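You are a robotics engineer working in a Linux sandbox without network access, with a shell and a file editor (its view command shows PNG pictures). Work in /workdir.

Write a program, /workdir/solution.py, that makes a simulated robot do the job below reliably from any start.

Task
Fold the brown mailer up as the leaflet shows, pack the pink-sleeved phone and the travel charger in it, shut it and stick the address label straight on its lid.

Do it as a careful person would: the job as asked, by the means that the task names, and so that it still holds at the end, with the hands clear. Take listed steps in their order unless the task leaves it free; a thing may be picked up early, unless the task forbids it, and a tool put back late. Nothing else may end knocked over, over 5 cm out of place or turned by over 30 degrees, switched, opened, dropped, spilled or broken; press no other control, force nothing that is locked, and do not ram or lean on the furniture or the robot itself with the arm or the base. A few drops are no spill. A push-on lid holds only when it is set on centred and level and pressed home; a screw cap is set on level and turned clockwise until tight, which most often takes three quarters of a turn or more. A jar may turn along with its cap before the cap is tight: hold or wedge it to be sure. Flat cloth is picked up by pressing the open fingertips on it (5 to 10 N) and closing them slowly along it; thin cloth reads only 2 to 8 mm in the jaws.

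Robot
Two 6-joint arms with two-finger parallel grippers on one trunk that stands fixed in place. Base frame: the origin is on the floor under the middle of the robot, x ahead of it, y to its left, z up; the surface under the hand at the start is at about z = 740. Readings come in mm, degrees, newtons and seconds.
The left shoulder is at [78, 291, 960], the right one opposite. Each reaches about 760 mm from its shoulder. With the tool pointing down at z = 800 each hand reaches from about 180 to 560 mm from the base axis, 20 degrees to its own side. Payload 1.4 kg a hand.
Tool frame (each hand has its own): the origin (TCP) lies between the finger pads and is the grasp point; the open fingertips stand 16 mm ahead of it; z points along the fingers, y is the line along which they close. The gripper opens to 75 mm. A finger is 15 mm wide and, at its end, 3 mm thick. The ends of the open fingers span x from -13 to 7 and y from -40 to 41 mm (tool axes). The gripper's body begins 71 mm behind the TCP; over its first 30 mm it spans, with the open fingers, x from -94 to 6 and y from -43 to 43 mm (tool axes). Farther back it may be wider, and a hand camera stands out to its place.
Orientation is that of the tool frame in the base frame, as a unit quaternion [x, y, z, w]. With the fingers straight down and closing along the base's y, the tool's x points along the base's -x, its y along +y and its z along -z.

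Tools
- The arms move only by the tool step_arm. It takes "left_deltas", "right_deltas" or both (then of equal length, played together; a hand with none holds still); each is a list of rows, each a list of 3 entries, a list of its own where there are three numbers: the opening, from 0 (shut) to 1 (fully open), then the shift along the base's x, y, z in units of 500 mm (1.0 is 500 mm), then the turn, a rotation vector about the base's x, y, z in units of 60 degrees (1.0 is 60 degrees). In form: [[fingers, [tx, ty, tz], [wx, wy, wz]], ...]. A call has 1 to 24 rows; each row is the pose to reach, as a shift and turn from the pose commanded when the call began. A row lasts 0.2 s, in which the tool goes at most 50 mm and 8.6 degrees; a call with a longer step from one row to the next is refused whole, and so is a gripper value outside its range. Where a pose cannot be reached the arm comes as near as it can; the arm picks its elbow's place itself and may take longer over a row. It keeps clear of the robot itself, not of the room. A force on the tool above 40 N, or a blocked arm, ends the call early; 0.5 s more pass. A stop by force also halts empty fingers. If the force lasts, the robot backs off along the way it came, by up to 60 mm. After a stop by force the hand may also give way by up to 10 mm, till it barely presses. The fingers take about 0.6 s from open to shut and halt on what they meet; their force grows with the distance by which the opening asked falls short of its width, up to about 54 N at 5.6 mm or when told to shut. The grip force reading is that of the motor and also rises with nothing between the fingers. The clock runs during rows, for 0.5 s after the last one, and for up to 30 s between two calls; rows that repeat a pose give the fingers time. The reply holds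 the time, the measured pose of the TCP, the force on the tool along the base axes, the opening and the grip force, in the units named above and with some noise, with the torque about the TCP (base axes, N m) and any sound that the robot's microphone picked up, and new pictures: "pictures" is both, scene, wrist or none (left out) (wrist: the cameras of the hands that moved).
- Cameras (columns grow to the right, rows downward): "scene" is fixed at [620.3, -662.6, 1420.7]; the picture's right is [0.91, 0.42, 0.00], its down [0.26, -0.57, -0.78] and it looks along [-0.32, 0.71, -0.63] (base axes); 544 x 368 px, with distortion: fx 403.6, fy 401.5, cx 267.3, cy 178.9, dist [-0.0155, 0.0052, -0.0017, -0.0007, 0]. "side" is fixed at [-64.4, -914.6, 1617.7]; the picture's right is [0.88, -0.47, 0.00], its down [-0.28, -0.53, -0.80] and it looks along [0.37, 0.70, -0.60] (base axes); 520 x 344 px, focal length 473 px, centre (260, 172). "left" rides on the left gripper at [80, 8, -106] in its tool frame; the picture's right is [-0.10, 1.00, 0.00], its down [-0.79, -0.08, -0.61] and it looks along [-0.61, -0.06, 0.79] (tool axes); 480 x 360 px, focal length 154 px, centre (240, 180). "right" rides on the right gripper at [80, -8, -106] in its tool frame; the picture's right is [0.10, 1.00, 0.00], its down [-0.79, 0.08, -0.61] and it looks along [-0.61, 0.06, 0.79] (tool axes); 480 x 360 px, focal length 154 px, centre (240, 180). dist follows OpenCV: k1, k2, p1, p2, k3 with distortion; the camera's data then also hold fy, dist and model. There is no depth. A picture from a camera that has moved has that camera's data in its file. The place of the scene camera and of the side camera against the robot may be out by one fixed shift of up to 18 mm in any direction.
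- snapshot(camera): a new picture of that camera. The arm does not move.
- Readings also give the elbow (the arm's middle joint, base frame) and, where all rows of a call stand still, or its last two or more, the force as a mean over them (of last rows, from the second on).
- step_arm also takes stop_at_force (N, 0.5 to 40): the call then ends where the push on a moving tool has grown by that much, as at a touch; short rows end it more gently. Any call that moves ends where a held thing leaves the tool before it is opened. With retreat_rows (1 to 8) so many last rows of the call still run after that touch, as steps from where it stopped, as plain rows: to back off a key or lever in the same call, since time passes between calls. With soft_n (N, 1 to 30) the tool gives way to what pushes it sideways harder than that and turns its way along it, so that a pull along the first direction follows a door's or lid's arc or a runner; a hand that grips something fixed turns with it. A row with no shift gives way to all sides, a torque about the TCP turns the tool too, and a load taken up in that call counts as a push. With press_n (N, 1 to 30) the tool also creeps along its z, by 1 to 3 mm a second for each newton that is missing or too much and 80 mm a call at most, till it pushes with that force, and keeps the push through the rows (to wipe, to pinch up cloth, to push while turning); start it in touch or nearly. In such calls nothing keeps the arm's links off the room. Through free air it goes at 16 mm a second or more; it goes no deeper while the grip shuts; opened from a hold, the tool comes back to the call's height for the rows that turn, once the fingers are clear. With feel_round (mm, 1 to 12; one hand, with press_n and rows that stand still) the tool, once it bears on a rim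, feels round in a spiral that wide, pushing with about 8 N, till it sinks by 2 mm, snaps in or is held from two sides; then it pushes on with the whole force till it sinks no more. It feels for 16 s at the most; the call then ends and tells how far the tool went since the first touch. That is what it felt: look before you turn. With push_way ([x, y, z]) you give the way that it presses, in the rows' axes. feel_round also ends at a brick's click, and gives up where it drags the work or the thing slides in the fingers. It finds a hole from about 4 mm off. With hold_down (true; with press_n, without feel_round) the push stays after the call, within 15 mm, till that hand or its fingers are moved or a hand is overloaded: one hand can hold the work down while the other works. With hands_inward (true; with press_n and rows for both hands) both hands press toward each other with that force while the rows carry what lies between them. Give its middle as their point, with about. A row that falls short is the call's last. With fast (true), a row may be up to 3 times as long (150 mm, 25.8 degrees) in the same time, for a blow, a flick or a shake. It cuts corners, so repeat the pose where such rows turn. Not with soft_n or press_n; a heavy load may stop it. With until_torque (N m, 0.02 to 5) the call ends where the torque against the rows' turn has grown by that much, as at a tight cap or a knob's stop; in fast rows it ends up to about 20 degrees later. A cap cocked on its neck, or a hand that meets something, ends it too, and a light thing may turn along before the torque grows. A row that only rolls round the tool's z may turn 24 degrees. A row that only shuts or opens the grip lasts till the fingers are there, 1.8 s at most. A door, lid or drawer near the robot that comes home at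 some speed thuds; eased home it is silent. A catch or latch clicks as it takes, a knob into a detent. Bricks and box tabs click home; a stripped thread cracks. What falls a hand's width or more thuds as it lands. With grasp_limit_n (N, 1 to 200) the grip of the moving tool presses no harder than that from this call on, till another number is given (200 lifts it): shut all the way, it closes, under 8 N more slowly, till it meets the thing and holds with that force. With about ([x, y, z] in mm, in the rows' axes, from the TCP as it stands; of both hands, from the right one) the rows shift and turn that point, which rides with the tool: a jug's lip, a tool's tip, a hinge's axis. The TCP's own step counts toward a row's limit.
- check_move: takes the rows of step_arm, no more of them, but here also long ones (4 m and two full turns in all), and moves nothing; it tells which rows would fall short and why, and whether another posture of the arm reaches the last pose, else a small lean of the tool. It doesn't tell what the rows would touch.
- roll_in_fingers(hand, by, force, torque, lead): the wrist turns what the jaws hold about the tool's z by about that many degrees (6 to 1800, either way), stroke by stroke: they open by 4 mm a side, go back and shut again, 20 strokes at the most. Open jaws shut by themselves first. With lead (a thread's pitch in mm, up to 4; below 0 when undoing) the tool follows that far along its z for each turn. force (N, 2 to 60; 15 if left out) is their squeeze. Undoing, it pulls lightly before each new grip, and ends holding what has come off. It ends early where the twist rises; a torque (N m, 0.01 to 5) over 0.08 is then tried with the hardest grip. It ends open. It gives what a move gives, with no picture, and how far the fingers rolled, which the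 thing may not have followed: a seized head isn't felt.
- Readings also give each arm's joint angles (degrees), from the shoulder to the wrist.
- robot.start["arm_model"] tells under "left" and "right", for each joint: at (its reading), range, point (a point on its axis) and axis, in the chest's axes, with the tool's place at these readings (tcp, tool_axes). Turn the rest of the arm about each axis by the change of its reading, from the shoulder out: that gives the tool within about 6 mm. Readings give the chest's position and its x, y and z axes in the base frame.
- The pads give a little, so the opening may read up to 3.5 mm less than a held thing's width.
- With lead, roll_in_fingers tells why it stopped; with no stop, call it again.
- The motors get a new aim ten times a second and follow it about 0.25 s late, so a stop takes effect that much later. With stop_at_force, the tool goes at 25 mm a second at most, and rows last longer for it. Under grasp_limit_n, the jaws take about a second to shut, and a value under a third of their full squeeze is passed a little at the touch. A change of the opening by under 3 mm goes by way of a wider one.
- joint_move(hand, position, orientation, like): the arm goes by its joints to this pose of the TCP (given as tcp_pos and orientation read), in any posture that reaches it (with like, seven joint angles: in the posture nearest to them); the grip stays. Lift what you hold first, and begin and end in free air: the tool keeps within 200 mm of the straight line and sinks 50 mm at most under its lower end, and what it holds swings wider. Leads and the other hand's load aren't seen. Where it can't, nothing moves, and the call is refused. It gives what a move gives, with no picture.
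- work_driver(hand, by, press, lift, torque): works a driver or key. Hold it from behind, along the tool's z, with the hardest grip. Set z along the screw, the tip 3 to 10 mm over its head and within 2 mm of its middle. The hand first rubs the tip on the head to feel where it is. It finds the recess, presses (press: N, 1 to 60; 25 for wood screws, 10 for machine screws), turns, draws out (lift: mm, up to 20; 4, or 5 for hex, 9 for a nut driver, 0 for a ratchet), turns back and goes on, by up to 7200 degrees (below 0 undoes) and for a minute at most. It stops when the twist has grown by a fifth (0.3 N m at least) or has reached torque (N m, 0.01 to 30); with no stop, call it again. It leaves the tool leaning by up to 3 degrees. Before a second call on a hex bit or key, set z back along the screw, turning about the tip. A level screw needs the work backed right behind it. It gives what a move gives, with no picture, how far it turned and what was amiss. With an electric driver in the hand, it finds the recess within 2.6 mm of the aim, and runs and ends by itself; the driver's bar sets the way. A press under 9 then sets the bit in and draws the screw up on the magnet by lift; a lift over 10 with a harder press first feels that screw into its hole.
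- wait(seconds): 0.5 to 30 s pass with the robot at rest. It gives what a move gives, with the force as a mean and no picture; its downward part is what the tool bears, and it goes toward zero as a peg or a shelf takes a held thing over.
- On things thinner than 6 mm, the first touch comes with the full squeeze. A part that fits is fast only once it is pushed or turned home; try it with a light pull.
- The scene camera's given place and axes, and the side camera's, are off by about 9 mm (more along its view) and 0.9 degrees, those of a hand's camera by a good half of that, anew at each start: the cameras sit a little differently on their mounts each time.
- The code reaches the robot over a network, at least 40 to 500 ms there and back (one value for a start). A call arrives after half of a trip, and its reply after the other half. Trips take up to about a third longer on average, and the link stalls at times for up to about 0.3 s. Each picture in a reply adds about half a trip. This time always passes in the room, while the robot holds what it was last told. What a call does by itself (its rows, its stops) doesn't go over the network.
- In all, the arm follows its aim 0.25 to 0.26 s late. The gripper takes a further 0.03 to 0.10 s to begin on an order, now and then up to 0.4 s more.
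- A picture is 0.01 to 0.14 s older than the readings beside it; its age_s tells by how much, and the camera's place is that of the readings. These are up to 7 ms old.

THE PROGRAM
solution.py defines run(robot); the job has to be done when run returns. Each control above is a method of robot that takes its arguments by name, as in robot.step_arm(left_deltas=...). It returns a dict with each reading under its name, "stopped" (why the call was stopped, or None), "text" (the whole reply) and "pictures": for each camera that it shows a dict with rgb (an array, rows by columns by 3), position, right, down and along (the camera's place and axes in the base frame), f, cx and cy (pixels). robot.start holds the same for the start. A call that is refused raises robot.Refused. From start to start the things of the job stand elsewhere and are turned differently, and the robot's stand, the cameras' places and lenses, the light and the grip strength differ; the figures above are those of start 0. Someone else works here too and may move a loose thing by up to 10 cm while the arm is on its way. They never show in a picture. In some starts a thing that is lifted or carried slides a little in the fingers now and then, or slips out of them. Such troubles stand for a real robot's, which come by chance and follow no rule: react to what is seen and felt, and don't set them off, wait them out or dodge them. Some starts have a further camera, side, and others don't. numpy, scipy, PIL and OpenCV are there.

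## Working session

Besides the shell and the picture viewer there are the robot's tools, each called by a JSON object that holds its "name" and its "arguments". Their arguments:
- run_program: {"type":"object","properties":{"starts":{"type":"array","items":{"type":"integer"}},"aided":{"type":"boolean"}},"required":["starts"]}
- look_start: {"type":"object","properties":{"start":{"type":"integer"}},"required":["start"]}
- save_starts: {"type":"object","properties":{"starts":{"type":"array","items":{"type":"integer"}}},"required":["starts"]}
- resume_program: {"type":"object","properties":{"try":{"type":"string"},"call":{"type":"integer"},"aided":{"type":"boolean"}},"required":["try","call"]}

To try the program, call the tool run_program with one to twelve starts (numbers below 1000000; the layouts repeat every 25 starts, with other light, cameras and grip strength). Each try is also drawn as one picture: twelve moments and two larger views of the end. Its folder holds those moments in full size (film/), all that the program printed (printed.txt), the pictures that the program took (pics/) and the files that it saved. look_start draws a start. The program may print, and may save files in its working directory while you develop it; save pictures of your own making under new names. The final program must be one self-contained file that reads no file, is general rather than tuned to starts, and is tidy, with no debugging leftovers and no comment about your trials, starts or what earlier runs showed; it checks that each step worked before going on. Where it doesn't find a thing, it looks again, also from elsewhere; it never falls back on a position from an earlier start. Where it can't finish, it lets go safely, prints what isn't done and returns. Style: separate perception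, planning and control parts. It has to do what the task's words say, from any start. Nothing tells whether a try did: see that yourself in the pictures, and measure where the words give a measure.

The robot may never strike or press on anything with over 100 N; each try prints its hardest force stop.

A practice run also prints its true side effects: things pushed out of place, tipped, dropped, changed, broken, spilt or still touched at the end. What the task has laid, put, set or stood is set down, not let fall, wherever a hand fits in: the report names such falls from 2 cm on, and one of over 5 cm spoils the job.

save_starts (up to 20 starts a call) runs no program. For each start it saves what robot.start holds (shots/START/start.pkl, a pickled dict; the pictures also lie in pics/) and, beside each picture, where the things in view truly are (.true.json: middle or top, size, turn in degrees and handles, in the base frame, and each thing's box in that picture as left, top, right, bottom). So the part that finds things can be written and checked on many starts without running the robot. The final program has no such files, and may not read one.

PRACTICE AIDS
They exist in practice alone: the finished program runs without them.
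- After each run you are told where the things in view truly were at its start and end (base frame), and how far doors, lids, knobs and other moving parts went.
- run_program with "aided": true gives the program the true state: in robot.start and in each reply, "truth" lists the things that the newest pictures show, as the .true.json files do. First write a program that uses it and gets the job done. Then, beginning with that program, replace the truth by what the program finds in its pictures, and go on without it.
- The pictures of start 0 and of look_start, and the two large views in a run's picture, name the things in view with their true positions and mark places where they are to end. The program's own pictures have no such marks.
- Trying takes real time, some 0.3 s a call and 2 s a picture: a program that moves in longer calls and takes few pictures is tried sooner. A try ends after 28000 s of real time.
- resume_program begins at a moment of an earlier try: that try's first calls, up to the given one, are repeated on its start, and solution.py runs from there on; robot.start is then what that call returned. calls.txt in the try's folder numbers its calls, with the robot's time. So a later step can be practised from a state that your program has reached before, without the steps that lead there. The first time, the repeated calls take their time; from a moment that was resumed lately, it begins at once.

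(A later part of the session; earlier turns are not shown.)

```bash
cd /workdir && cat src/00_head.py src/10_model.py src/30_arm.py
```

```text
"""Fold a roll-end mailer, pack a phone and a charger in it, shut it and label it.

Parts: geometry, models of the things, perception, arm control, planning, the job's steps.
Units are mm and degrees. Poses are 4x4 matrices. The mailer's own frame has its origin on the
table under the middle of the base, u toward its right side wall, v toward the lid, z up.
"""
import re
from collections import namedtuple
from contextlib import suppress
from itertools import chain

import cv2
import numpy as np
from scipy.optimize import least_squares
from scipy.spatial.transform import Rotation

# ============================================================================ geometry

TABLE_Z = 740.0
STAND_FRONT = 175.0         # the robot's own stand reaches this far ahead
HANDS = ("left", "right")
SIDE_HAND = {-1: "left", 1: "right"}


def sind(a):
    return np.sin(np.radians(a))


def cosd(a):
    return np.cos(np.radians(a))


def wrap(angle, period=360.0):
    return (angle + period / 2) % period - period / 2


def unit(v):
    v = np.asarray(v, float)
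    return v / np.maximum(np.linalg.norm(v, axis=-1, keepdims=True), 1e-12)


def turn(vector):
    """Pose that turns by a rotation vector."""
    pose = np.eye(4)
    pose[:3, :3] = cv2.Rodrigues(np.radians(np.asarray(vector, float)))[0]
    return pose


def turn_of(pose):
    return np.degrees(cv2.Rodrigues(np.ascontiguousarray(pose[:3, :3]))[0][:, 0])


def rx(a):
    return turn((a, 0, 0))


def ry(a):
    return turn((0, a, 0))


def rz(a):
    return turn((0, 0, a))


def shift(x, y, z):
    pose = np.eye(4)
    pose[:3, 3] = x, y, z
    return pose


def inv(pose):
    out = np.eye(4)
    out[:3, :3] = pose[:3, :3].T
    out[:3, 3] = -pose[:3, :3].T @ pose[:3, 3]
    return out


def apply(pose, points):
    return np.asarray(points, float) @ pose[:3, :3].T + pose[:3, 3]


def on_table(x, y, yaw):
    return shift(x, y, TABLE_Z) @ rz(yaw)


def yaw_of(pose):
    return np.degrees(np.arctan2(pose[1, 0], pose[0, 0]))


def rectangle(length, width, x=0.0, y=0.0):
    return np.array([(-1, -1, 0), (1, -1, 0), (1, 1, 0), (-1, 1, 0)]) * (length / 2, width / 2, 0) + (x, y, 0)


def nudge(error, about):
    """Pose change made of a shift error[:3] and a turn error[3:] about a point."""
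    return shift(*(about + error[:3])) @ turn(error[3:]) @ shift(*-about)


# ============================================================================ models of the things

CARD = 3.0
HALF_U, HALF_V = 98.2, 56.5
WALL, WALL_TOP, INNER = 58.1, 6.8, 56.5
EAR_U, WING_U = 94.8, 87.0
LID, TUCK = 109.6, 53.0
LID_TOP = 61.5              # height of the shut mailer
LABEL_U = 20.0              # the leaflet shows the label this far right of the lid's middle


class Panel:
    """One panel. In its frame x runs along its crease, y away from it, z out of its inner face."""

    def __init__(self, parent, origin, direction, outline, holes=()):
        self.parent = parent
        self.mount = shift(*origin, 0) @ rz(direction)
        outline = np.array(outline, float)
        if cv2.contourArea(outline.astype(np.float32), True) < 0:
            outline = outline[::-1]
        self.outline = np.c_[outline, np.zeros(len(outline))]
        self.hull = cv2.convexHull(outline.astype(np.float32))[:, 0].astype(float)
        self.holes = [np.c_[h, np.zeros(len(h))] for h in holes]
        points, normals = [], []
        for ring in [self.outline] + self.holes:
            for a, b in zip(ring, np.roll(ring, -1, axis=0)):
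                count = int(np.linalg.norm(b - a) / 5)
                for k in range(count):
                    points.append(a + (b - a) * (k + 1) / (count + 1))
                    normals.append(unit((b[1] - a[1], a[0] - b[0], 0)))
        self.points, self.normals = np.array(points), np.array(normals)

    def covers(self, points):
        edges, rays = np.roll(self.hull, -1, axis=0) - self.hull, points[:, None, :2] - self.hull
        return (edges[:, 0] * rays[..., 1] > edges[:, 1] * rays[..., 0]).all(1)


def mirrored(half):
    return list(half) + [(-x, y) for x, y in half[::-1]]


def build_panels():
    ear = [(3, 0), (4, 49), (7, 52), (39, 52), (54, 28), (56, 0)]
    wing = [(3.5, 0), (8, 12), (17, 24), (31, 36), (50, 48), (86, 48), (103.5, 0)]
    inner = [(55, 0), (51, INNER), (41, INNER), (39, INNER + 2.5), (21, INNER + 2.5), (19, INNER)]
    notch = [(11, WALL), (9.5, WALL - 5.5), (5.5, WALL - 9.5), (0.1, WALL - 11)]
    tuck = [(82, 0), (82, 33), (79.3, 43), (72, 50.3), (62, TUCK)]
    slots = [[(u - 2.3, v - 12), (u - 2.3, v + 12), (u + 2.3, v + 12), (u + 2.3, v - 12)]
             for u in (-91.4, 91.4) for v in (-30, 30)]
    panels = {
        "base": Panel(None, (0, 0), 0, mirrored([(HALF_U, -HALF_V), (HALF_U, HALF_V)]), slots),
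        "front": Panel("base", (0, -HALF_V), 180, mirrored([(EAR_U, 0), (EAR_U, WALL)] + notch)),
        "back": Panel("base", (0, HALF_V), 0, mirrored([(EAR_U, 0), (EAR_U, WALL)])),
        "lid": Panel("back", (0, WALL), 0, mirrored([(WING_U, 0), (WING_U, LID)])),
        "tuck": Panel("lid", (0, LID), 0, mirrored(tuck)),
    }
    for side in (-1, 1):
        def flap(parent, along, reach, outline):
            return Panel(parent, (along * reach, 0), -90 * along, [(-along * x, y) for x, y in outline])
        panels["front_ear", side] = flap("front", -side, EAR_U, ear)
        panels["back_ear", side] = flap("back", side, EAR_U, ear)
        panels["wing", side] = flap("lid", side, WING_U, wing)
        panels["outer", side] = Panel("base", (side * HALF_U, 0), -90 * side, mirrored([(58, 0), (58, WALL)]))
        panels["top", side] = Panel(("outer", side), (0, WALL), 0, mirrored([(55, 0), (55, WALL_TOP)]))
        panels["inner", side] = Panel(("top", side), (0, WALL_TOP), 0, mirrored(inner))
    return panels


PANELS = build_panels()


class Mailer:
    """Where the mailer lies (x, y, yaw) and how far each crease is folded."""

    def __init__(self, place, folds=None):
        self.place = np.array(place, float)
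        self.folds = {name: 0.0 for name in PANELS if name != "base"}
        self.folds.update(folds or {})

    def copy(self, folds=None):
        return Mailer(self.place, {**self.folds, **(folds or {})})

    @property
    def pose(self):
        return on_table(*self.place)

    def frames(self, base=None):
        """Pose of each panel, with the mailer's own frame at `base`."""
        frames = {"base": (self.pose if base is None else base) @ shift(0, 0, CARD / 2)}
        for name, angle in self.folds.items():
            frames[name] = frames[PANELS[name].parent] @ PANELS[name].mount @ rx(angle)
        return frames

    def outlines(self, base=None):
        return [apply(frame, PANELS[name].outline) for name, frame in self.frames(base).items()]


FLAT_BLANK = Mailer((0, 0, 0)).outlines(np.eye(4))

Kind = namedtuple("Kind", "name size foot colour")
PHONE = Kind("phone", (132, 57, 17), 0, "pink")
CHARGER = Kind("charger", (56, 38, 19), 0, "white")
LABEL = Kind("label", (60, 80, 0), 75, "white")
FEEDER_SIZE, FEEDER_BEHIND = (120, 118, 75), 43.0       # its middle lies this far behind the label's


class Thing:
    """A box-shaped thing that lies level at (x, y, yaw), with its underside `foot` above the table."""

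    def __init__(self, kind, place, foot=None):
        self.kind, self.place, self.folds = kind, np.array(place, float), {}
        self.foot = kind.foot if foot is None else foot

    def copy(self):
        return Thing(self.kind, self.place, self.foot)

    @property
    def pose(self):
        return on_table(*self.place) @ shift(0, 0, self.foot)

    def frames(self):
        return {"body": self.pose}

    def outline(self, margin=0.0):
        return apply(self.pose, rectangle(self.kind.size[0] + 2 * margin, self.kind.size[1] + 2 * margin))




# ============================================================================ arm control

JOINTS = [0, 1, 3, 4, 5, 6]                                     # the third reading is a fixed joint
COMPLIANCE = np.array([0.72, 0.72, 0.72, 5.4, 5.4, 5.4])        # motor control, degrees per N m
FLEX = np.array([0.05, 0.05, 0.05, 0.75, 0.75, 0.75])           # beyond the motor, degrees per N m
SAG = np.array([0.0, 0.13, 0.05, 0.9, 0.85, 0.0])               # the same under the gripper's own weight
FRICTION = np.array([0.18, 0.45, 0.42, 0.28, 0.3, 0.3])         # degrees by which a joint trails
TIP = shift(4.5, 0, 17.5)                                       # between the fingertips, in the tool frame
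OPEN = 75.0
FAST, BRISK, SLOW = 40.0, 15.0, 5.0                             # mm per row

Stop = namedtuple("Stop", "pose gap step push", defaults=(None, FAST, (0, 0, 0)))
Stop.__doc__ = "A fingertip pose to reach, the opening, the pace, and the force (N) to exert there."


class Trouble(Exception):
    """A step did not go as planned."""


def raised(stop, height):
    return stop._replace(pose=shift(0, 0, height) @ stop.pose)


def backed(stop, distance):
    """The stop moved back along the fingers."""
    return stop._replace(pose=stop.pose @ shift(0, 0, -distance))


def blend(a, b, share):
    pose = turn(share * turn_of(b @ inv(a))) @ a
    pose[:3, 3] = a[:3, 3] + share * (b[:3, 3] - a[:3, 3])
    return pose


def difference(a, b):
    """Shift and turn that lead from pose b to pose a."""
    return np.concatenate([a[:3, 3] - b[:3, 3], turn_of(a @ inv(b))])


class Arm:
    """Kinematics of one arm, both as its motors read them and as calibrated."""

    SLACK = np.array([3.0] * 6 + [20, 20, 6, 0.4, 1.2, 1.5] + [5, 5, 6, 0.5, 0.4, 0.4])

    def __init__(self, hand, start):
        model = start["arm_model"][hand]
        chest = shift(*start["chest position"])
        chest[:3, :3] = Rotation.from_matrix(np.transpose(start["chest axes"])).as_matrix()
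        self.hand = hand
        self.zero = np.array(model["at"])[JOINTS]
        self.limits = np.array(model["range"])[JOINTS].T
        self.points = apply(chest, np.array(model["point"])[JOINTS])
        self.axes = unit(np.array(model["axis"])[JOINTS]) @ chest[:3, :3].T
        self.tool = shift(*model["tcp"])
        self.tool[:3, :3] = Rotation.from_matrix(np.transpose(model["tool_axes"])).as_matrix()
        self.tool = chest @ self.tool
        self.set_errors(np.zeros(18))

    def set_errors(self, errors):
        """Joint offsets, the error of the arm's foot and that of the camera's mount."""
        self.errors = errors
        self.foot = nudge(errors[6:12], self.points[0])
        self.mount = nudge(errors[12:], np.zeros(3))

    def chain(self, q):
        """Tool pose as read, with each joint's place and axis."""
        pose, points, axes = np.eye(4), np.empty((6, 3)), np.empty((6, 3))
        for k in range(6):
            points[k], axes[k] = pose[:3, :3] @ self.points[k] + pose[:3, 3], pose[:3, :3] @ self.axes[k]
            step = turn(self.axes[k] * (q[k] - self.zero[k]))
            step[:3, 3] = self.points[k] - step[:3, :3] @ self.points[k]
            pose = pose @ step
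        return pose @ self.tool, points, axes

    def levers(self, q):
        """Joint torques (N m) per newton on the fingertip, one row for each joint."""
        pose, points, axes = self.chain(q)
        return np.cross(axes, (pose @ TIP)[:3, 3] - points) / 1000

    def tip(self, q, load=0.0):
        """True fingertip pose at these motor angles, with `load` as outer torques on the joints."""
        pose, points, axes = self.chain(q)
        weight = np.cross(axes, apply(pose, (0, 0, -80)) - points)[:, 2] * -0.008
        return self.foot @ self.chain(q + self.errors[:6] + SAG * weight + FLEX * load)[0] @ TIP

    def camera(self, q, read, load=0.0):
        """True pose of the hand's camera, given its pose as read."""
        return self.tip(q, load) @ inv(self.chain(q)[0] @ TIP) @ read @ self.mount

    def solve(self, goal, q, forward=None):
        """Motor angles near q that give this fingertip pose, and how far they miss it."""
        forward = forward or self.tip
        for _ in range(25):
            miss = difference(goal, forward(q))
            if np.abs(miss).max() < 0.05:
                break
            pose, points, axes = self.chain(q)
            slope = np.vstack([np.radians(np.cross(axes, (pose @ TIP)[:3, 3] - points)).T, axes.T])
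            change = np.linalg.solve(slope.T @ slope + 0.002 * np.eye(6), slope.T @ miss)
            q = np.clip(q + change * min(1, 30 / np.abs(change).max()), *self.limits)
        return q, np.abs(miss).max()

    def reach(self, goal, q):
        """Like solve, but with the wrist free to turn the other way round."""
        seeds = [q] + [np.r_[q[:3], 30, 90, roll] for roll in (-90, 0, 90)]
        for seed in seeds:
            found, miss = self.solve(goal, seed)
            if miss < 1:
                break
        return found, miss

    def calibrate(self, sightings, fingertips):
        """Fit the errors to camera poses found in pictures and to the fingertips seen in them.

        A sighting is (motor angles, camera pose as read, view with the pose found, its covariance).
        """
        q, read, view, _ = sightings[0]
        nominal = inv(self.chain(q)[0]) @ read
        floor = np.diag([0.6 ** 2] * 3 + [0.2 ** 2] * 3)
        weights = [np.linalg.cholesky(np.linalg.inv(cover + floor)).T for *_, cover in sightings]

        def misses(errors):
            self.set_errors(errors)
            out = []
            for (q, read, view, _), weight in zip(sightings, weights):
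                change = view.pose @ inv(self.camera(q, read))
                out.append(weight @ np.concatenate([apply(change, view.pivot) - view.pivot, turn_of(change)]))
            return np.array(out)

        def residuals(errors):
            seen = misses(errors).ravel()
            tips = (view.project(SEEN_FINGERTIPS, nominal @ self.mount) - fingertips) / 0.5
            return np.concatenate([seen, tips.ravel(), errors / self.SLACK])

        errors = self.errors
        for loss in ("soft_l1", "cauchy"):
            errors = least_squares(residuals, errors, loss=loss, f_scale=2.0, x_scale=self.SLACK, ftol=1e-4).x
        return np.sqrt(np.mean(misses(errors) ** 2, axis=1))


class Hand:
    """What one arm was told and what it reads."""

    def __init__(self, name, start):
        self.name, self.arm = name, Arm(name, start)
        self.read(start)
        self.opening = self.gap
        self.forget_aim()

    def read(self, reply):
        pose = shift(*reply[f"{self.name}_tcp_pos"])
        pose[:3, :3] = Rotation.from_quat(reply[f"{self.name}_orientation"]).as_matrix()
        q = np.array(reply[f"{self.name}_joint angles"])[JOINTS]
        self.q = self.arm.solve(pose @ TIP, q, lambda a: self.arm.chain(a)[0] @ TIP)[0]
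        self.gap = reply[f"{self.name}_finger_gap"]

    def forget_aim(self):
        """Take the motors' aim to be where they stand."""
        self.aim, self.plan, self.lead, self.trim = self.q.copy(), self.q.copy(), np.zeros(6), np.zeros(6)
        self.goal, self.push = self.arm.tip(self.q), np.zeros(3)

    @property
    def load(self):
        """Outer torques on the joints."""
        return (self.q - self.aim + FRICTION * self.lead + self.trim) / COMPLIANCE

    @property
    def pose(self):
        return self.arm.tip(self.q, self.load)

    @property
    def place(self):
        return self.pose[:3, 3]

    @property
    def force(self):
        """Force that the fingertip exerts, from how far the joints trail their aim."""
        weight = COMPLIANCE / FRICTION
        return -np.linalg.lstsq(self.arm.levers(self.q) * weight[:, None], self.load * weight, rcond=None)[0]

    def rows(self, stops):
        """Aims and openings, row by row, that lead through these stops."""
        rows, goal, push, plan, lead, opening = [], self.goal, self.push, self.plan, self.lead, self.opening
        if any(stop.step >= FAST for stop in stops):
            self.trim = np.zeros(6)
        for stop in stops:
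            way = difference(stop.pose, goal)
            travel = np.linalg.norm(way[:3]) + 4 * np.linalg.norm(stop.push - push)
            count = int(max(1, np.ceil(travel / stop.step), np.ceil(np.linalg.norm(way[3:]) / 7)))
            for share in np.arange(1, count + 1) / count:
                force = push + share * (stop.push - push)
                torque = self.arm.levers(plan) @ force
                q, miss = self.arm.solve(blend(goal, stop.pose, share), plan, lambda a: self.arm.tip(a, -torque))
                if miss > 3:
                    raise Trouble(f"the {self.name} hand cannot reach {np.round(stop.pose[:3, 3])}")
                lead, plan = np.clip(lead + (q - plan) / 0.1, -1, 1), q
                aim = np.clip(q + FRICTION * lead + self.trim + COMPLIANCE * torque, *self.arm.limits)
                gap = opening if stop.gap is None else opening + share * (stop.gap - opening)
                last = rows[-1][0] if rows else self.aim
                leap = difference(self.arm.chain(aim)[0], self.arm.chain(last)[0])
                parts = int(max(np.linalg.norm(leap[:3]) / 48, np.linalg.norm(leap[3:]) / 8.3)) + 1
                rows += [(last + (aim - last) * (k + 1) / parts, gap) for k in range(parts)]
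            goal, push, opening = stop.pose, np.array(stop.push, float), rows[-1][1]
        return rows, (goal, push, plan, lead)

    def deltas(self, rows):
        start = self.arm.chain(self.aim)[0]
        ways = [difference(self.arm.chain(aim)[0], start) for aim, _ in rows]
        return [[float(np.clip(gap / OPEN, 0, 1)), (way[:3] / 500).tolist(), (way[3:] / 60).tolist()]
                for way, (_, gap) in zip(ways, rows)]


class Rig:
    """Both hands and the cameras."""

    def __init__(self, robot):
        self.robot = robot
        self.hands = {name: Hand(name, robot.start) for name in HANDS}
        self.heard = ""

    def __getitem__(self, name):
        return self.hands[name]

    def _take(self, reply):
        for hand in self.hands.values():
            hand.read(reply)
        self.heard += reply["text"]
        return reply

    def move(self, paths, carrying=False, **options):
        """Lead each hand named in `paths` through its stop or list of stops.

        The robot halts when something leaves the fingers. That is trouble only while carrying.
        """
        plans = {name: self[name].rows([s] if isinstance(s, Stop) else s) for name, s in paths.items()}
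        count, first = max(len(rows) for rows, _ in plans.values()), 0
        while first < count:
            part = {name: (rows + rows[-1:] * count)[first:min(first + 24, count)] for name, (rows, _) in plans.items()}
            deltas = {f"{name}_deltas": self[name].deltas(rows) for name, rows in part.items()}
            reply = self._take(self.robot.step_arm(**deltas, **options))
            for name, rows in part.items():
                self[name].aim, self[name].opening = rows[-1]
            lost = re.search(r"row (\d+).*held thing left", reply["text"])
            if lost and not carrying:
                for name in paths:
                    self[name].aim = self[name].q.copy()
                first = min(first + int(lost.group(1)), count - 1)
            elif reply["stopped"] or "short" in reply["text"] or "reach" in reply["text"]:
                for name in paths:
                    self[name].forget_aim()
                raise Trouble(reply["stopped"] or "a hand fell short of its goal")
            else:
                first += 24
        for name, (_, end) in plans.items():
            hand = self[name]
            hand.goal, hand.push, hand.plan, hand.lead = end

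    def anchor(self, name):
        """In free air: give the motors an aim that is known exactly."""
        hand = self[name]
        pose = hand.arm.chain(hand.q)[0]
        hand.forget_aim()
        self._take(self.robot.joint_move(hand=name, position=pose[:3, 3].tolist(),
                                         orientation=Rotation.from_matrix(pose[:3, :3]).as_quat().tolist()))

    def settle(self, *names, within=1.2):
        """In free air: make up for what the joints' friction left undone."""
        for _ in range(3):
            off = [self[name] for name in names if np.linalg.norm(self[name].place - self[name].goal[:3, 3]) > within]
            for hand in off:
                short = hand.plan - hand.q
                onward = (hand.aim - hand.q) * np.sign(short) > 0.6 * FRICTION
                needed = np.abs(short) > 0.06
                hand.trim = np.where(needed, np.where(onward, hand.trim + short, 0), hand.trim)
                hand.lead = np.where(needed & ~onward, np.sign(short), hand.lead)
            if off:
                self.move({hand.name: Stop(hand.goal, step=SLOW) for hand in off})

    def trace(self, name, stops, limit=12.0):
        """Follow the stops one call at a time, each time adding the force that the work resists with.

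        A stop's own push is kept as it is; the felt force is added across it only.
        """
        hand = self[name]
        for stop in stops:
            way = unit(stop.push)
            force = hand.force - way * (way @ hand.force)
            force *= min(1, limit / max(np.linalg.norm(force), 1e-6))
            self.move({name: stop._replace(push=force + stop.push)})

    def look(self, name):
        """A new picture of one camera, or None if the robot has no such camera."""
        try:
            picture = self.robot.snapshot(camera=name)["pictures"][name]
        except self.robot.Refused:
            return None
        view = View(name, picture)
        if name in HANDS:
            hand = self[name]
            view.read, view.q = view.pose, hand.q
            view.pose = hand.arm.camera(hand.q, view.read, hand.load)
            view.pivot, view.slack = hand.place, np.array([1.2] * 3 + [0.3] * 3)
        return view
```

```bash
cd /workdir && cat src/40_plan.py src/45_route.py
```

```text
# ============================================================================ planning

UPRIGHT = np.array([[0, -1, 0, 0], [-1, 0, 0, 0], [0, 0, -1, 0], [0, 0, 0, 1.0]])
FINGER = 4.0                # half the thickness of the shut fingertips
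FACING_ROBOT = -90.0        # the mailer's yaw with its front wall toward the robot
SHOULDERS = np.array([(78, 291), (78, -291)])


def stance(side, u, v, z, heading=0.0, pitch=0.0, roll=0.0, finger=0.0):
    """Fingertip pose in the mailer's frame, given as for its right side and mirrored for the left.

    Upright, the fingers point down and close along u, with the camera toward the front. Roll leans
    the hand outward, pitch leans it to the front, heading turns it so that it looks inward.
    The point given lies `finger` mm from the middle toward the outer finger.
    """
    return (shift(side * u, v, z) @ rz(side * heading) @ rx(pitch) @ ry(side * roll)
            @ shift(-side * finger, 0, 0) @ UPRIGHT)


def label_stance(v, z, gap, lean, heading, pitch):
    """Fingertip pose that leans toward -v and has the tip of its lower finger at (v, z)."""
    return shift(0, v, z) @ rx(lean) @ shift(0, gap / 2, 0) @ stance(1, 0, 0, 0, heading, pitch)


LABEL_TURNS = [(25, 90, 0), (20, 90, 0), (25, -90, 0), (16, 90, 0), (25, -90, -15), (16, -90, -15)]


def turns_of(pose):
    """Heading, pitch and roll (see stance) of a hand turned this way from upright."""
    return Rotation.from_matrix(pose[:3, :3]).as_euler("ZXY", degrees=True)


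LOOKOUTS = [(340, 210, 14), (420, 320, 14), (300, 340, 0), (470, 170, 20)]      # x, distance to the side, pitch
CALIBRATION_STANCES = [        # u, v, z, heading, pitch, roll
    (170, 20, 90, 10, -5, 45), (90, 70, 60, -10, -10, 40), (30, -10, 80, 0, 20, 5), (70, -60, 60, 55, 15, 10),
    (120, -20, 70, 85, -15, -10), (100, -90, 70, 35, 20, 35), (130, -40, 120, -15, 10, 0),
]


def work_line(feeder):
    """The y at which the mailer is folded: in the middle, but with room for a hand between it and the feeder."""
    return max(-10.0, apply(feeder, rectangle(*FEEDER_SIZE[:2]))[:, 1].max() + 300)


class Swing:
    """A spot on a panel's outer face (right side of the mailer) as one crease is folded."""

    def __init__(self, panel, x, y, crease, folds=None):
        self.panel, self.spot, self.crease, self.folds = panel, shift(x, y, -CARD / 2), crease, folds or {}

    def frame(self, angle):
        """The spot's frame: y points away from the panel's crease, z the way that it folds."""
        return Mailer((0, 0, 0), {**self.folds, self.crease: angle}).frames(np.eye(4))[self.panel] @ self.spot

    def point(self, angle, out=0.0, behind=0.0):
        return apply(self.frame(angle), (0, out, -behind))

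    def behind(self, angle, turns, depth, clear=0.0):
        """Where the shut fingertips are when they reach `depth` past this spot of an edge and bear on the panel."""
        frame, axis = self.frame(angle), -stance(1, 0, 0, 0, *turns)[:3, 2]
        normal = frame[:3, 2]
        axis = unit(axis - min(0, axis @ normal) * normal)
        return frame[:3, 3] - depth * axis - (FINGER + clear) * unit(normal - (normal @ axis) * axis)

    def force(self, angle, inward, onward):
        return self.frame(angle)[:3, :3] @ (0, -inward, onward)


def rest_angle(fold):
    """Where a crease springs back to after it was folded this far."""
    return max(0.0, 0.56 * (fold - 8))


def sweep(start, end, step=10.0):
    return np.linspace(start, end, int(np.ceil(abs(end - start) / step)) + 1)


def side_folds(total):
    """The three creases of the right side wall once its inner panel has turned by `total` in all."""
    return {(name, 1): float(np.clip(total - 90 * k, 0, 90)) for k, name in enumerate(("outer", "top", "inner"))}


TUCK_SPOT = 36.0            # how far from its crease the fingertip bears on the tuck flap
LID_MOMENT, TUCK_MOMENT = 200.0, 185.0      # N mm at which these creases give way


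def tuck_force(lid, tuck, lid_share, tuck_share):
    """Force along and onto the tuck flap that bends the lid's crease and its own by these shares of their strength."""
    onto = tuck_share * TUCK_MOMENT / TUCK_SPOT
    along = (lid_share * LID_MOMENT - onto * (TUCK_SPOT + LID * cosd(tuck))) / (LID * sind(tuck))
    return np.array([0, np.clip(along, -0.6 * onto, 0.6 * onto), onto])


BLANK_MIDDLE = np.array([0.0, 53.0, 0.0])       # the flat blank turns in the least room about this point
SEATS = np.array([(152, -63, 1, -1), (152, 63, 1, 1), (105, 119, 1, 0.35), (87.5, 224, 0.8, 0.6), (0, -109, 0, -1)])
SEAT_PAIRS = [(0, 1), (0, 2), (0, 3), (1, 4), (2, 4), (3, 4)]


def seat_pose(side, place, seat, out=0.0):
    """Pose of the shut fingertips on the table in a corner of the blank, or this far out of it."""
    x, y, _ = apply(on_table(*place), (*(seat[:2] + out * unit(seat[2:])), 0))
    return on_table(x, y, FACING_ROBOT) @ stance(side, 0, 0, 0, -48, 8)


class Slide:
    """A way for the flat blank, in small stages, past all that must stay put and within both hands' reach.

    The hands lead the blank in a cage: one fingertip in each of two opposite corners of its outline.
    """

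    CAGES = [(SEATS[a] * (s, 1, s, 1), SEATS[b] * (-s, 1, -s, 1))[::order]
             for a, b in SEAT_PAIRS for s in (-1, 1) for order in (-1, 1)]

    def __init__(self, table, start, goal):
        self.danger = ramp(table.room, 30, 0) ** 2
        self.within = [(np.linalg.norm(GRID - shoulder, axis=-1) < 494) & (GRID[..., 0] > max(table.edge + 15, 295))
                       for shoulder in SHOULDERS]
        short = wrap(goal[2] - start[2])
        angles = [short] + [short - np.copysign(360, short)] * int(abs(short) > 130)
        self.places = min((self._way(start, goal, angle) for angle in angles), key=lambda way: way[0])[1]

    def _fits(self, cage, yaw):
        """Where the blank's middle may lie for the hands to reach this cage."""
        tips = [apply(rz(yaw), (*seat[:2], 0) - BLANK_MIDDLE)[:2] for seat in cage]
        left, right = (np.roll(area, -np.round(tip / CELL).astype(int), (0, 1)) for area, tip in zip(self.within, tips))
        return left & right & (tips[0][1] - tips[1][1] > 170)

    def _way(self, start, goal, angle):
        first, last = (cells(apply(on_table(*place), BLANK_MIDDLE)) for place in (start, goal))
        aside = np.sum(((GRID - GRID[tuple(last)] + (12, 0)) / (70, 200)) ** 2, axis=-1)
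        steps = np.array([(i, j) for i in range(-5, 6) for j in range(-5, 6)])
        yaws = start[2] + np.linspace(0, angle, int(max(abs(angle) / 10, np.abs(first - last).max() / 4)) + 2)
        costs = [np.full(aside.shape, 1e6)]
        costs[0][tuple(first)] = 0
        for before, yaw in zip(yaws, yaws[1:]):
            held = np.any([self._fits(cage, before) & self._fits(cage, yaw) for cage in self.CAGES], axis=0)
            risk = cv2.filter2D(self.danger, -1, stencil([o - BLANK_MIDDLE for o in FLAT_BLANK], yaw))
            costs.append(cv2.erode(costs[-1], np.ones((11, 11))) + 1 + aside + 3000 * risk
                         + 10 * cv2.blur(1.0 - held, (7, 7)))
        way = [last]
        for cost in costs[-2::-1]:
            way.append(min(way[-1] + steps, key=lambda cell: cost[tuple(cell)] + 0.004 * np.sum((cell - way[-1]) ** 2)))
        places = [(*(GRID[tuple(cell)] - apply(rz(yaw), BLANK_MIDDLE)[:2]), yaw) for cell, yaw in zip(way[::-1], yaws)]
        return costs[-1][tuple(last)], np.array([start] + places[1:-1] + [(*goal[:2], yaws[-1])])

    def swept(self, margin):
        """The cells that the blank or a fingertip comes near."""
        tips = [seat_pose(1, place, seat * (side, 1, side, 1), 6) for place in self.places for seat in SEATS for side in (-1, 1)]
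        return (footprint([outline for place in self.places for outline in Mailer(place).outlines()], margin)
                | footprint([apply(tip, rectangle(4, 4)) for tip in tips], margin + 24))

    def first_stroke(self):
        """The cage in which the blank gets farthest, and the places that it passes."""
        def stages(cage):
            fits = [self._fits(cage, p[2])[tuple(cells(apply(on_table(*p), BLANK_MIDDLE)))] for p in self.places]
            return (fits + [False]).index(False)

        cage = max(self.CAGES, key=stages)
        return cage, self.places[:stages(cage)]


def stations(table, feeder):
    """The mailer's place for each part of the work: where the hands reach it and have room."""
    line = work_line(feeder)
    x = next((x for x in (400, 392, 385) if table.room[paint(Mailer((x, line, -80)).outlines()) > 0].min() > 12), 378)
    y = max(min(line, 45), line - 53)
    return {"front": (max(x, table.edge + 78), line, -80), "back": (min(x, 388), line, -100),
            "ears": (400 - max(0, y - 50) / 15, y, -90 + np.clip((y - 45) / 8, 0, 9)), "sides": (400, line, -90),
            "packing": (400, 20, -65), "lid": (400, 20, -90)}


def grasps(kind, leans=((5, 0),)):
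    """Fingertip poses, in a thing's own frame, that take it across its width from either end."""
    return [rz(end) @ stance(-1, 0, 0, kind.size[2] - 11, 90, pitch, roll) for pitch, roll in leans for end in (0, 180)]


LEANS = sorted(((pitch, roll) for pitch in (5, 20, 35, 50) for roll in (0, -12, 12, -24, 24)), key=lambda l: l[0] + 3 * abs(l[1]))


def parking_places(table, taken, thing):
    """Places clear of the `taken` cells where the left hand can leave a thing, the handiest first."""
    free = ((table.room > 16) & (GRID[..., 0] > table.edge + 12) & ~taken).astype(np.float32)
    span = np.linalg.norm(GRID - SHOULDERS[0], axis=-1)
    cost = np.abs(span - 350) + 0.3 * np.abs(GRID[..., 1] - thing.place[1]) + 2 * np.maximum(90 - table.room, 0)
    places = []
    for yaw in range(-180, 0, 15):
        crowded = 1 - cv2.filter2D(free, -1, stencil([rectangle(thing.kind.size[0] + 8, 84)], yaw))
        total = cost + 5000 * crowded + 1e4 * (GRID[..., 1] < 100)
        places.append((total.min() + abs(yaw + 135) / 3, (*GRID[np.unravel_index(total.argmin(), total.shape)], yaw)))
    return [place for _, place in sorted(places)]


def footprint(polygons, margin):
    return cv2.distanceTransform((paint(polygons) == 0).astype(np.uint8), cv2.DIST_L2, 5) * CELL <= margin


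FINGER_BALLS = np.array([(-2, 5, 5), (-8, 20, 10), (-10, 40, 13), (-32, 43, 13),       # x, height above the tip, radius
                         (-8, 66, 16), (-34, 66, 16), (-60, 66, 16), (-86, 68, 16)], float)
WRIST_BALLS = np.array([(x, y, -102, 25) for x in (-80, -48, -16) for y in (-22, 22)]
                       + [(-48.5, 0, -140, 34), (-48.5, 0, -184, 34), (40, 0, -135, 12), (83, 0, -135, 18)])
MARGIN = 18.0


def balls(arm, q, gap):
    """Centres and radii of balls that cover the gripper, its camera, the wrist and the forearm."""
    read, joints, _ = arm.chain(q)
    tip = arm.tip(q)
    joints = apply(tip @ inv(read @ TIP), joints)
    x, height, radius = FINGER_BALLS.T
    local = np.vstack([np.c_[x, s * (gap / 2 + 0.6 * radius), -height, radius] for s in (-1, 1)] + [WRIST_BALLS])
    hub = apply(tip, (-48.5, 0, -184))
    links = [hub + d * unit(joints[4] - hub) for d in (45, 72)] + list(np.linspace(joints[3], joints[2], 6)[:4])
    return np.vstack([apply(tip, local[:, :3]), links]), np.r_[local[:, 3], [34] * len(links)]


class Slab:
    """An obstacle: a convex outline in the x-y plane of a frame, with a thickness."""

    def __init__(self, frame, outline, thickness):
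        self.into, self.half = inv(frame), thickness / 2
        self.corners = cv2.convexHull(np.array(outline, np.float32)[:, :2].copy())[:, 0].astype(float)
        self.edges = np.roll(self.corners, -1, axis=0) - self.corners

    def distance(self, points):
        local = apply(self.into, points)
        rays = local[:, None, :2] - self.corners
        share = np.clip(np.sum(rays * self.edges, -1) / np.sum(self.edges ** 2, -1), 0, 1)
        across = np.linalg.norm(rays - share[..., None] * self.edges, axis=-1).min(1)
        inside = (self.edges[:, 0] * rays[..., 1] >= self.edges[:, 1] * rays[..., 0]).all(1)
        above = np.abs(local[:, 2]) - self.half
        return np.where(inside, np.maximum(above, -across), np.hypot(across, np.maximum(above, 0)))


def block(pose, length, width, height):
    """A box that stands on the plane of this pose."""
    return Slab(pose @ shift(0, 0, height / 2), rectangle(length, width), height)


ROBOT_STAND = block(shift(0, 0, 0), 2 * STAND_FRONT, 1000, 850)


class Router:
    """Finds one hand a way through free air, as straight pieces in the space of its joints."""

    DETOURS = [(0, 0, 0), (0, 0, 45), (0, -45, 20), (60, 0, 20), (50, -60, 40), (0, -100, 40), (110, -70, 30), (60, -140, 50)]

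    def __init__(self, hand, other, slabs, gap, axes):
        self.offsets = np.array(self.DETOURS) @ axes.T
        self.hand, self.arm, self.slabs, self.gap = hand, hand.arm, slabs + [ROBOT_STAND], gap
        self.other = balls(other.arm, other.q, other.gap)

    def clearance(self, q):
        centres, radii = balls(self.arm, q, self.gap)
        gaps = [slab.distance(centres) for slab in self.slabs] + [centres[:, 2] - TABLE_Z - 20]
        gaps.append((np.linalg.norm(centres[:, None] - self.other[0], axis=-1) - self.other[1]).min(1) - 10)
        return float(np.min(np.array(gaps) - radii))

    def samples(self, a, b):
        way = difference(self.arm.tip(b), self.arm.tip(a))
        return np.linspace(a, b, int(max(np.linalg.norm(way[:3]) / 18, np.abs(b - a).max() / 5)) + 2)

    def detours(self, q):
        """Joint angles that put the hand a little above, before or beside where it is at q."""
        found = [self.arm.solve(shift(*offset) @ self.arm.tip(q), q) for offset in self.offsets]
        return [q for q, miss in found if miss < 15]

    def route(self, goal):
        """Poses that lead to the goal, keeping MARGIN clear or no less than at either end."""
        start = self.hand.plan
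        end, miss = self.arm.reach(goal, start)
        if miss > 3:
            raise Trouble(f"the {self.hand.name} hand cannot reach {np.round(goal[:3, 3])}")
        ends = [(q, self.clearance(q)) for q in (start, end)]
        known = {}

        def lack(a, b):
            key = (a.tobytes(), b.tobytes())
            if key not in known:
                known[key] = max(min([MARGIN] + [room - 2 + 0.8 * np.abs(q - at).max() for at, room in ends])
                                 - self.clearance(q) for q in self.samples(a, b))
            return known[key]

        ways = [(start, a, b, end) for a in self.detours(start) for b in self.detours(end)]
        ways.sort(key=lambda way: np.linalg.norm(np.diff(way, axis=0)[:, :5], axis=1).sum())
        best, least = ways[0], np.inf
        for way in ways:
            worst = max(lack(*way[:2]), lack(*way[2:]))
            worst = max(worst, lack(*way[1:3])) if worst < least else worst
            if worst < least:
                best, least = way, worst
            if least <= 0:
                break
        self.lack = least
        poses = []
        for a, b in zip(best, best[1:]):
            if np.abs(b - a).max() > 0.5:
                poses += [self.arm.tip(q) for q in self.samples(a, b)[::-2][::-1] if np.abs(q - a).max() > 0.1]
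        return poses[:-1] + [goal]
```

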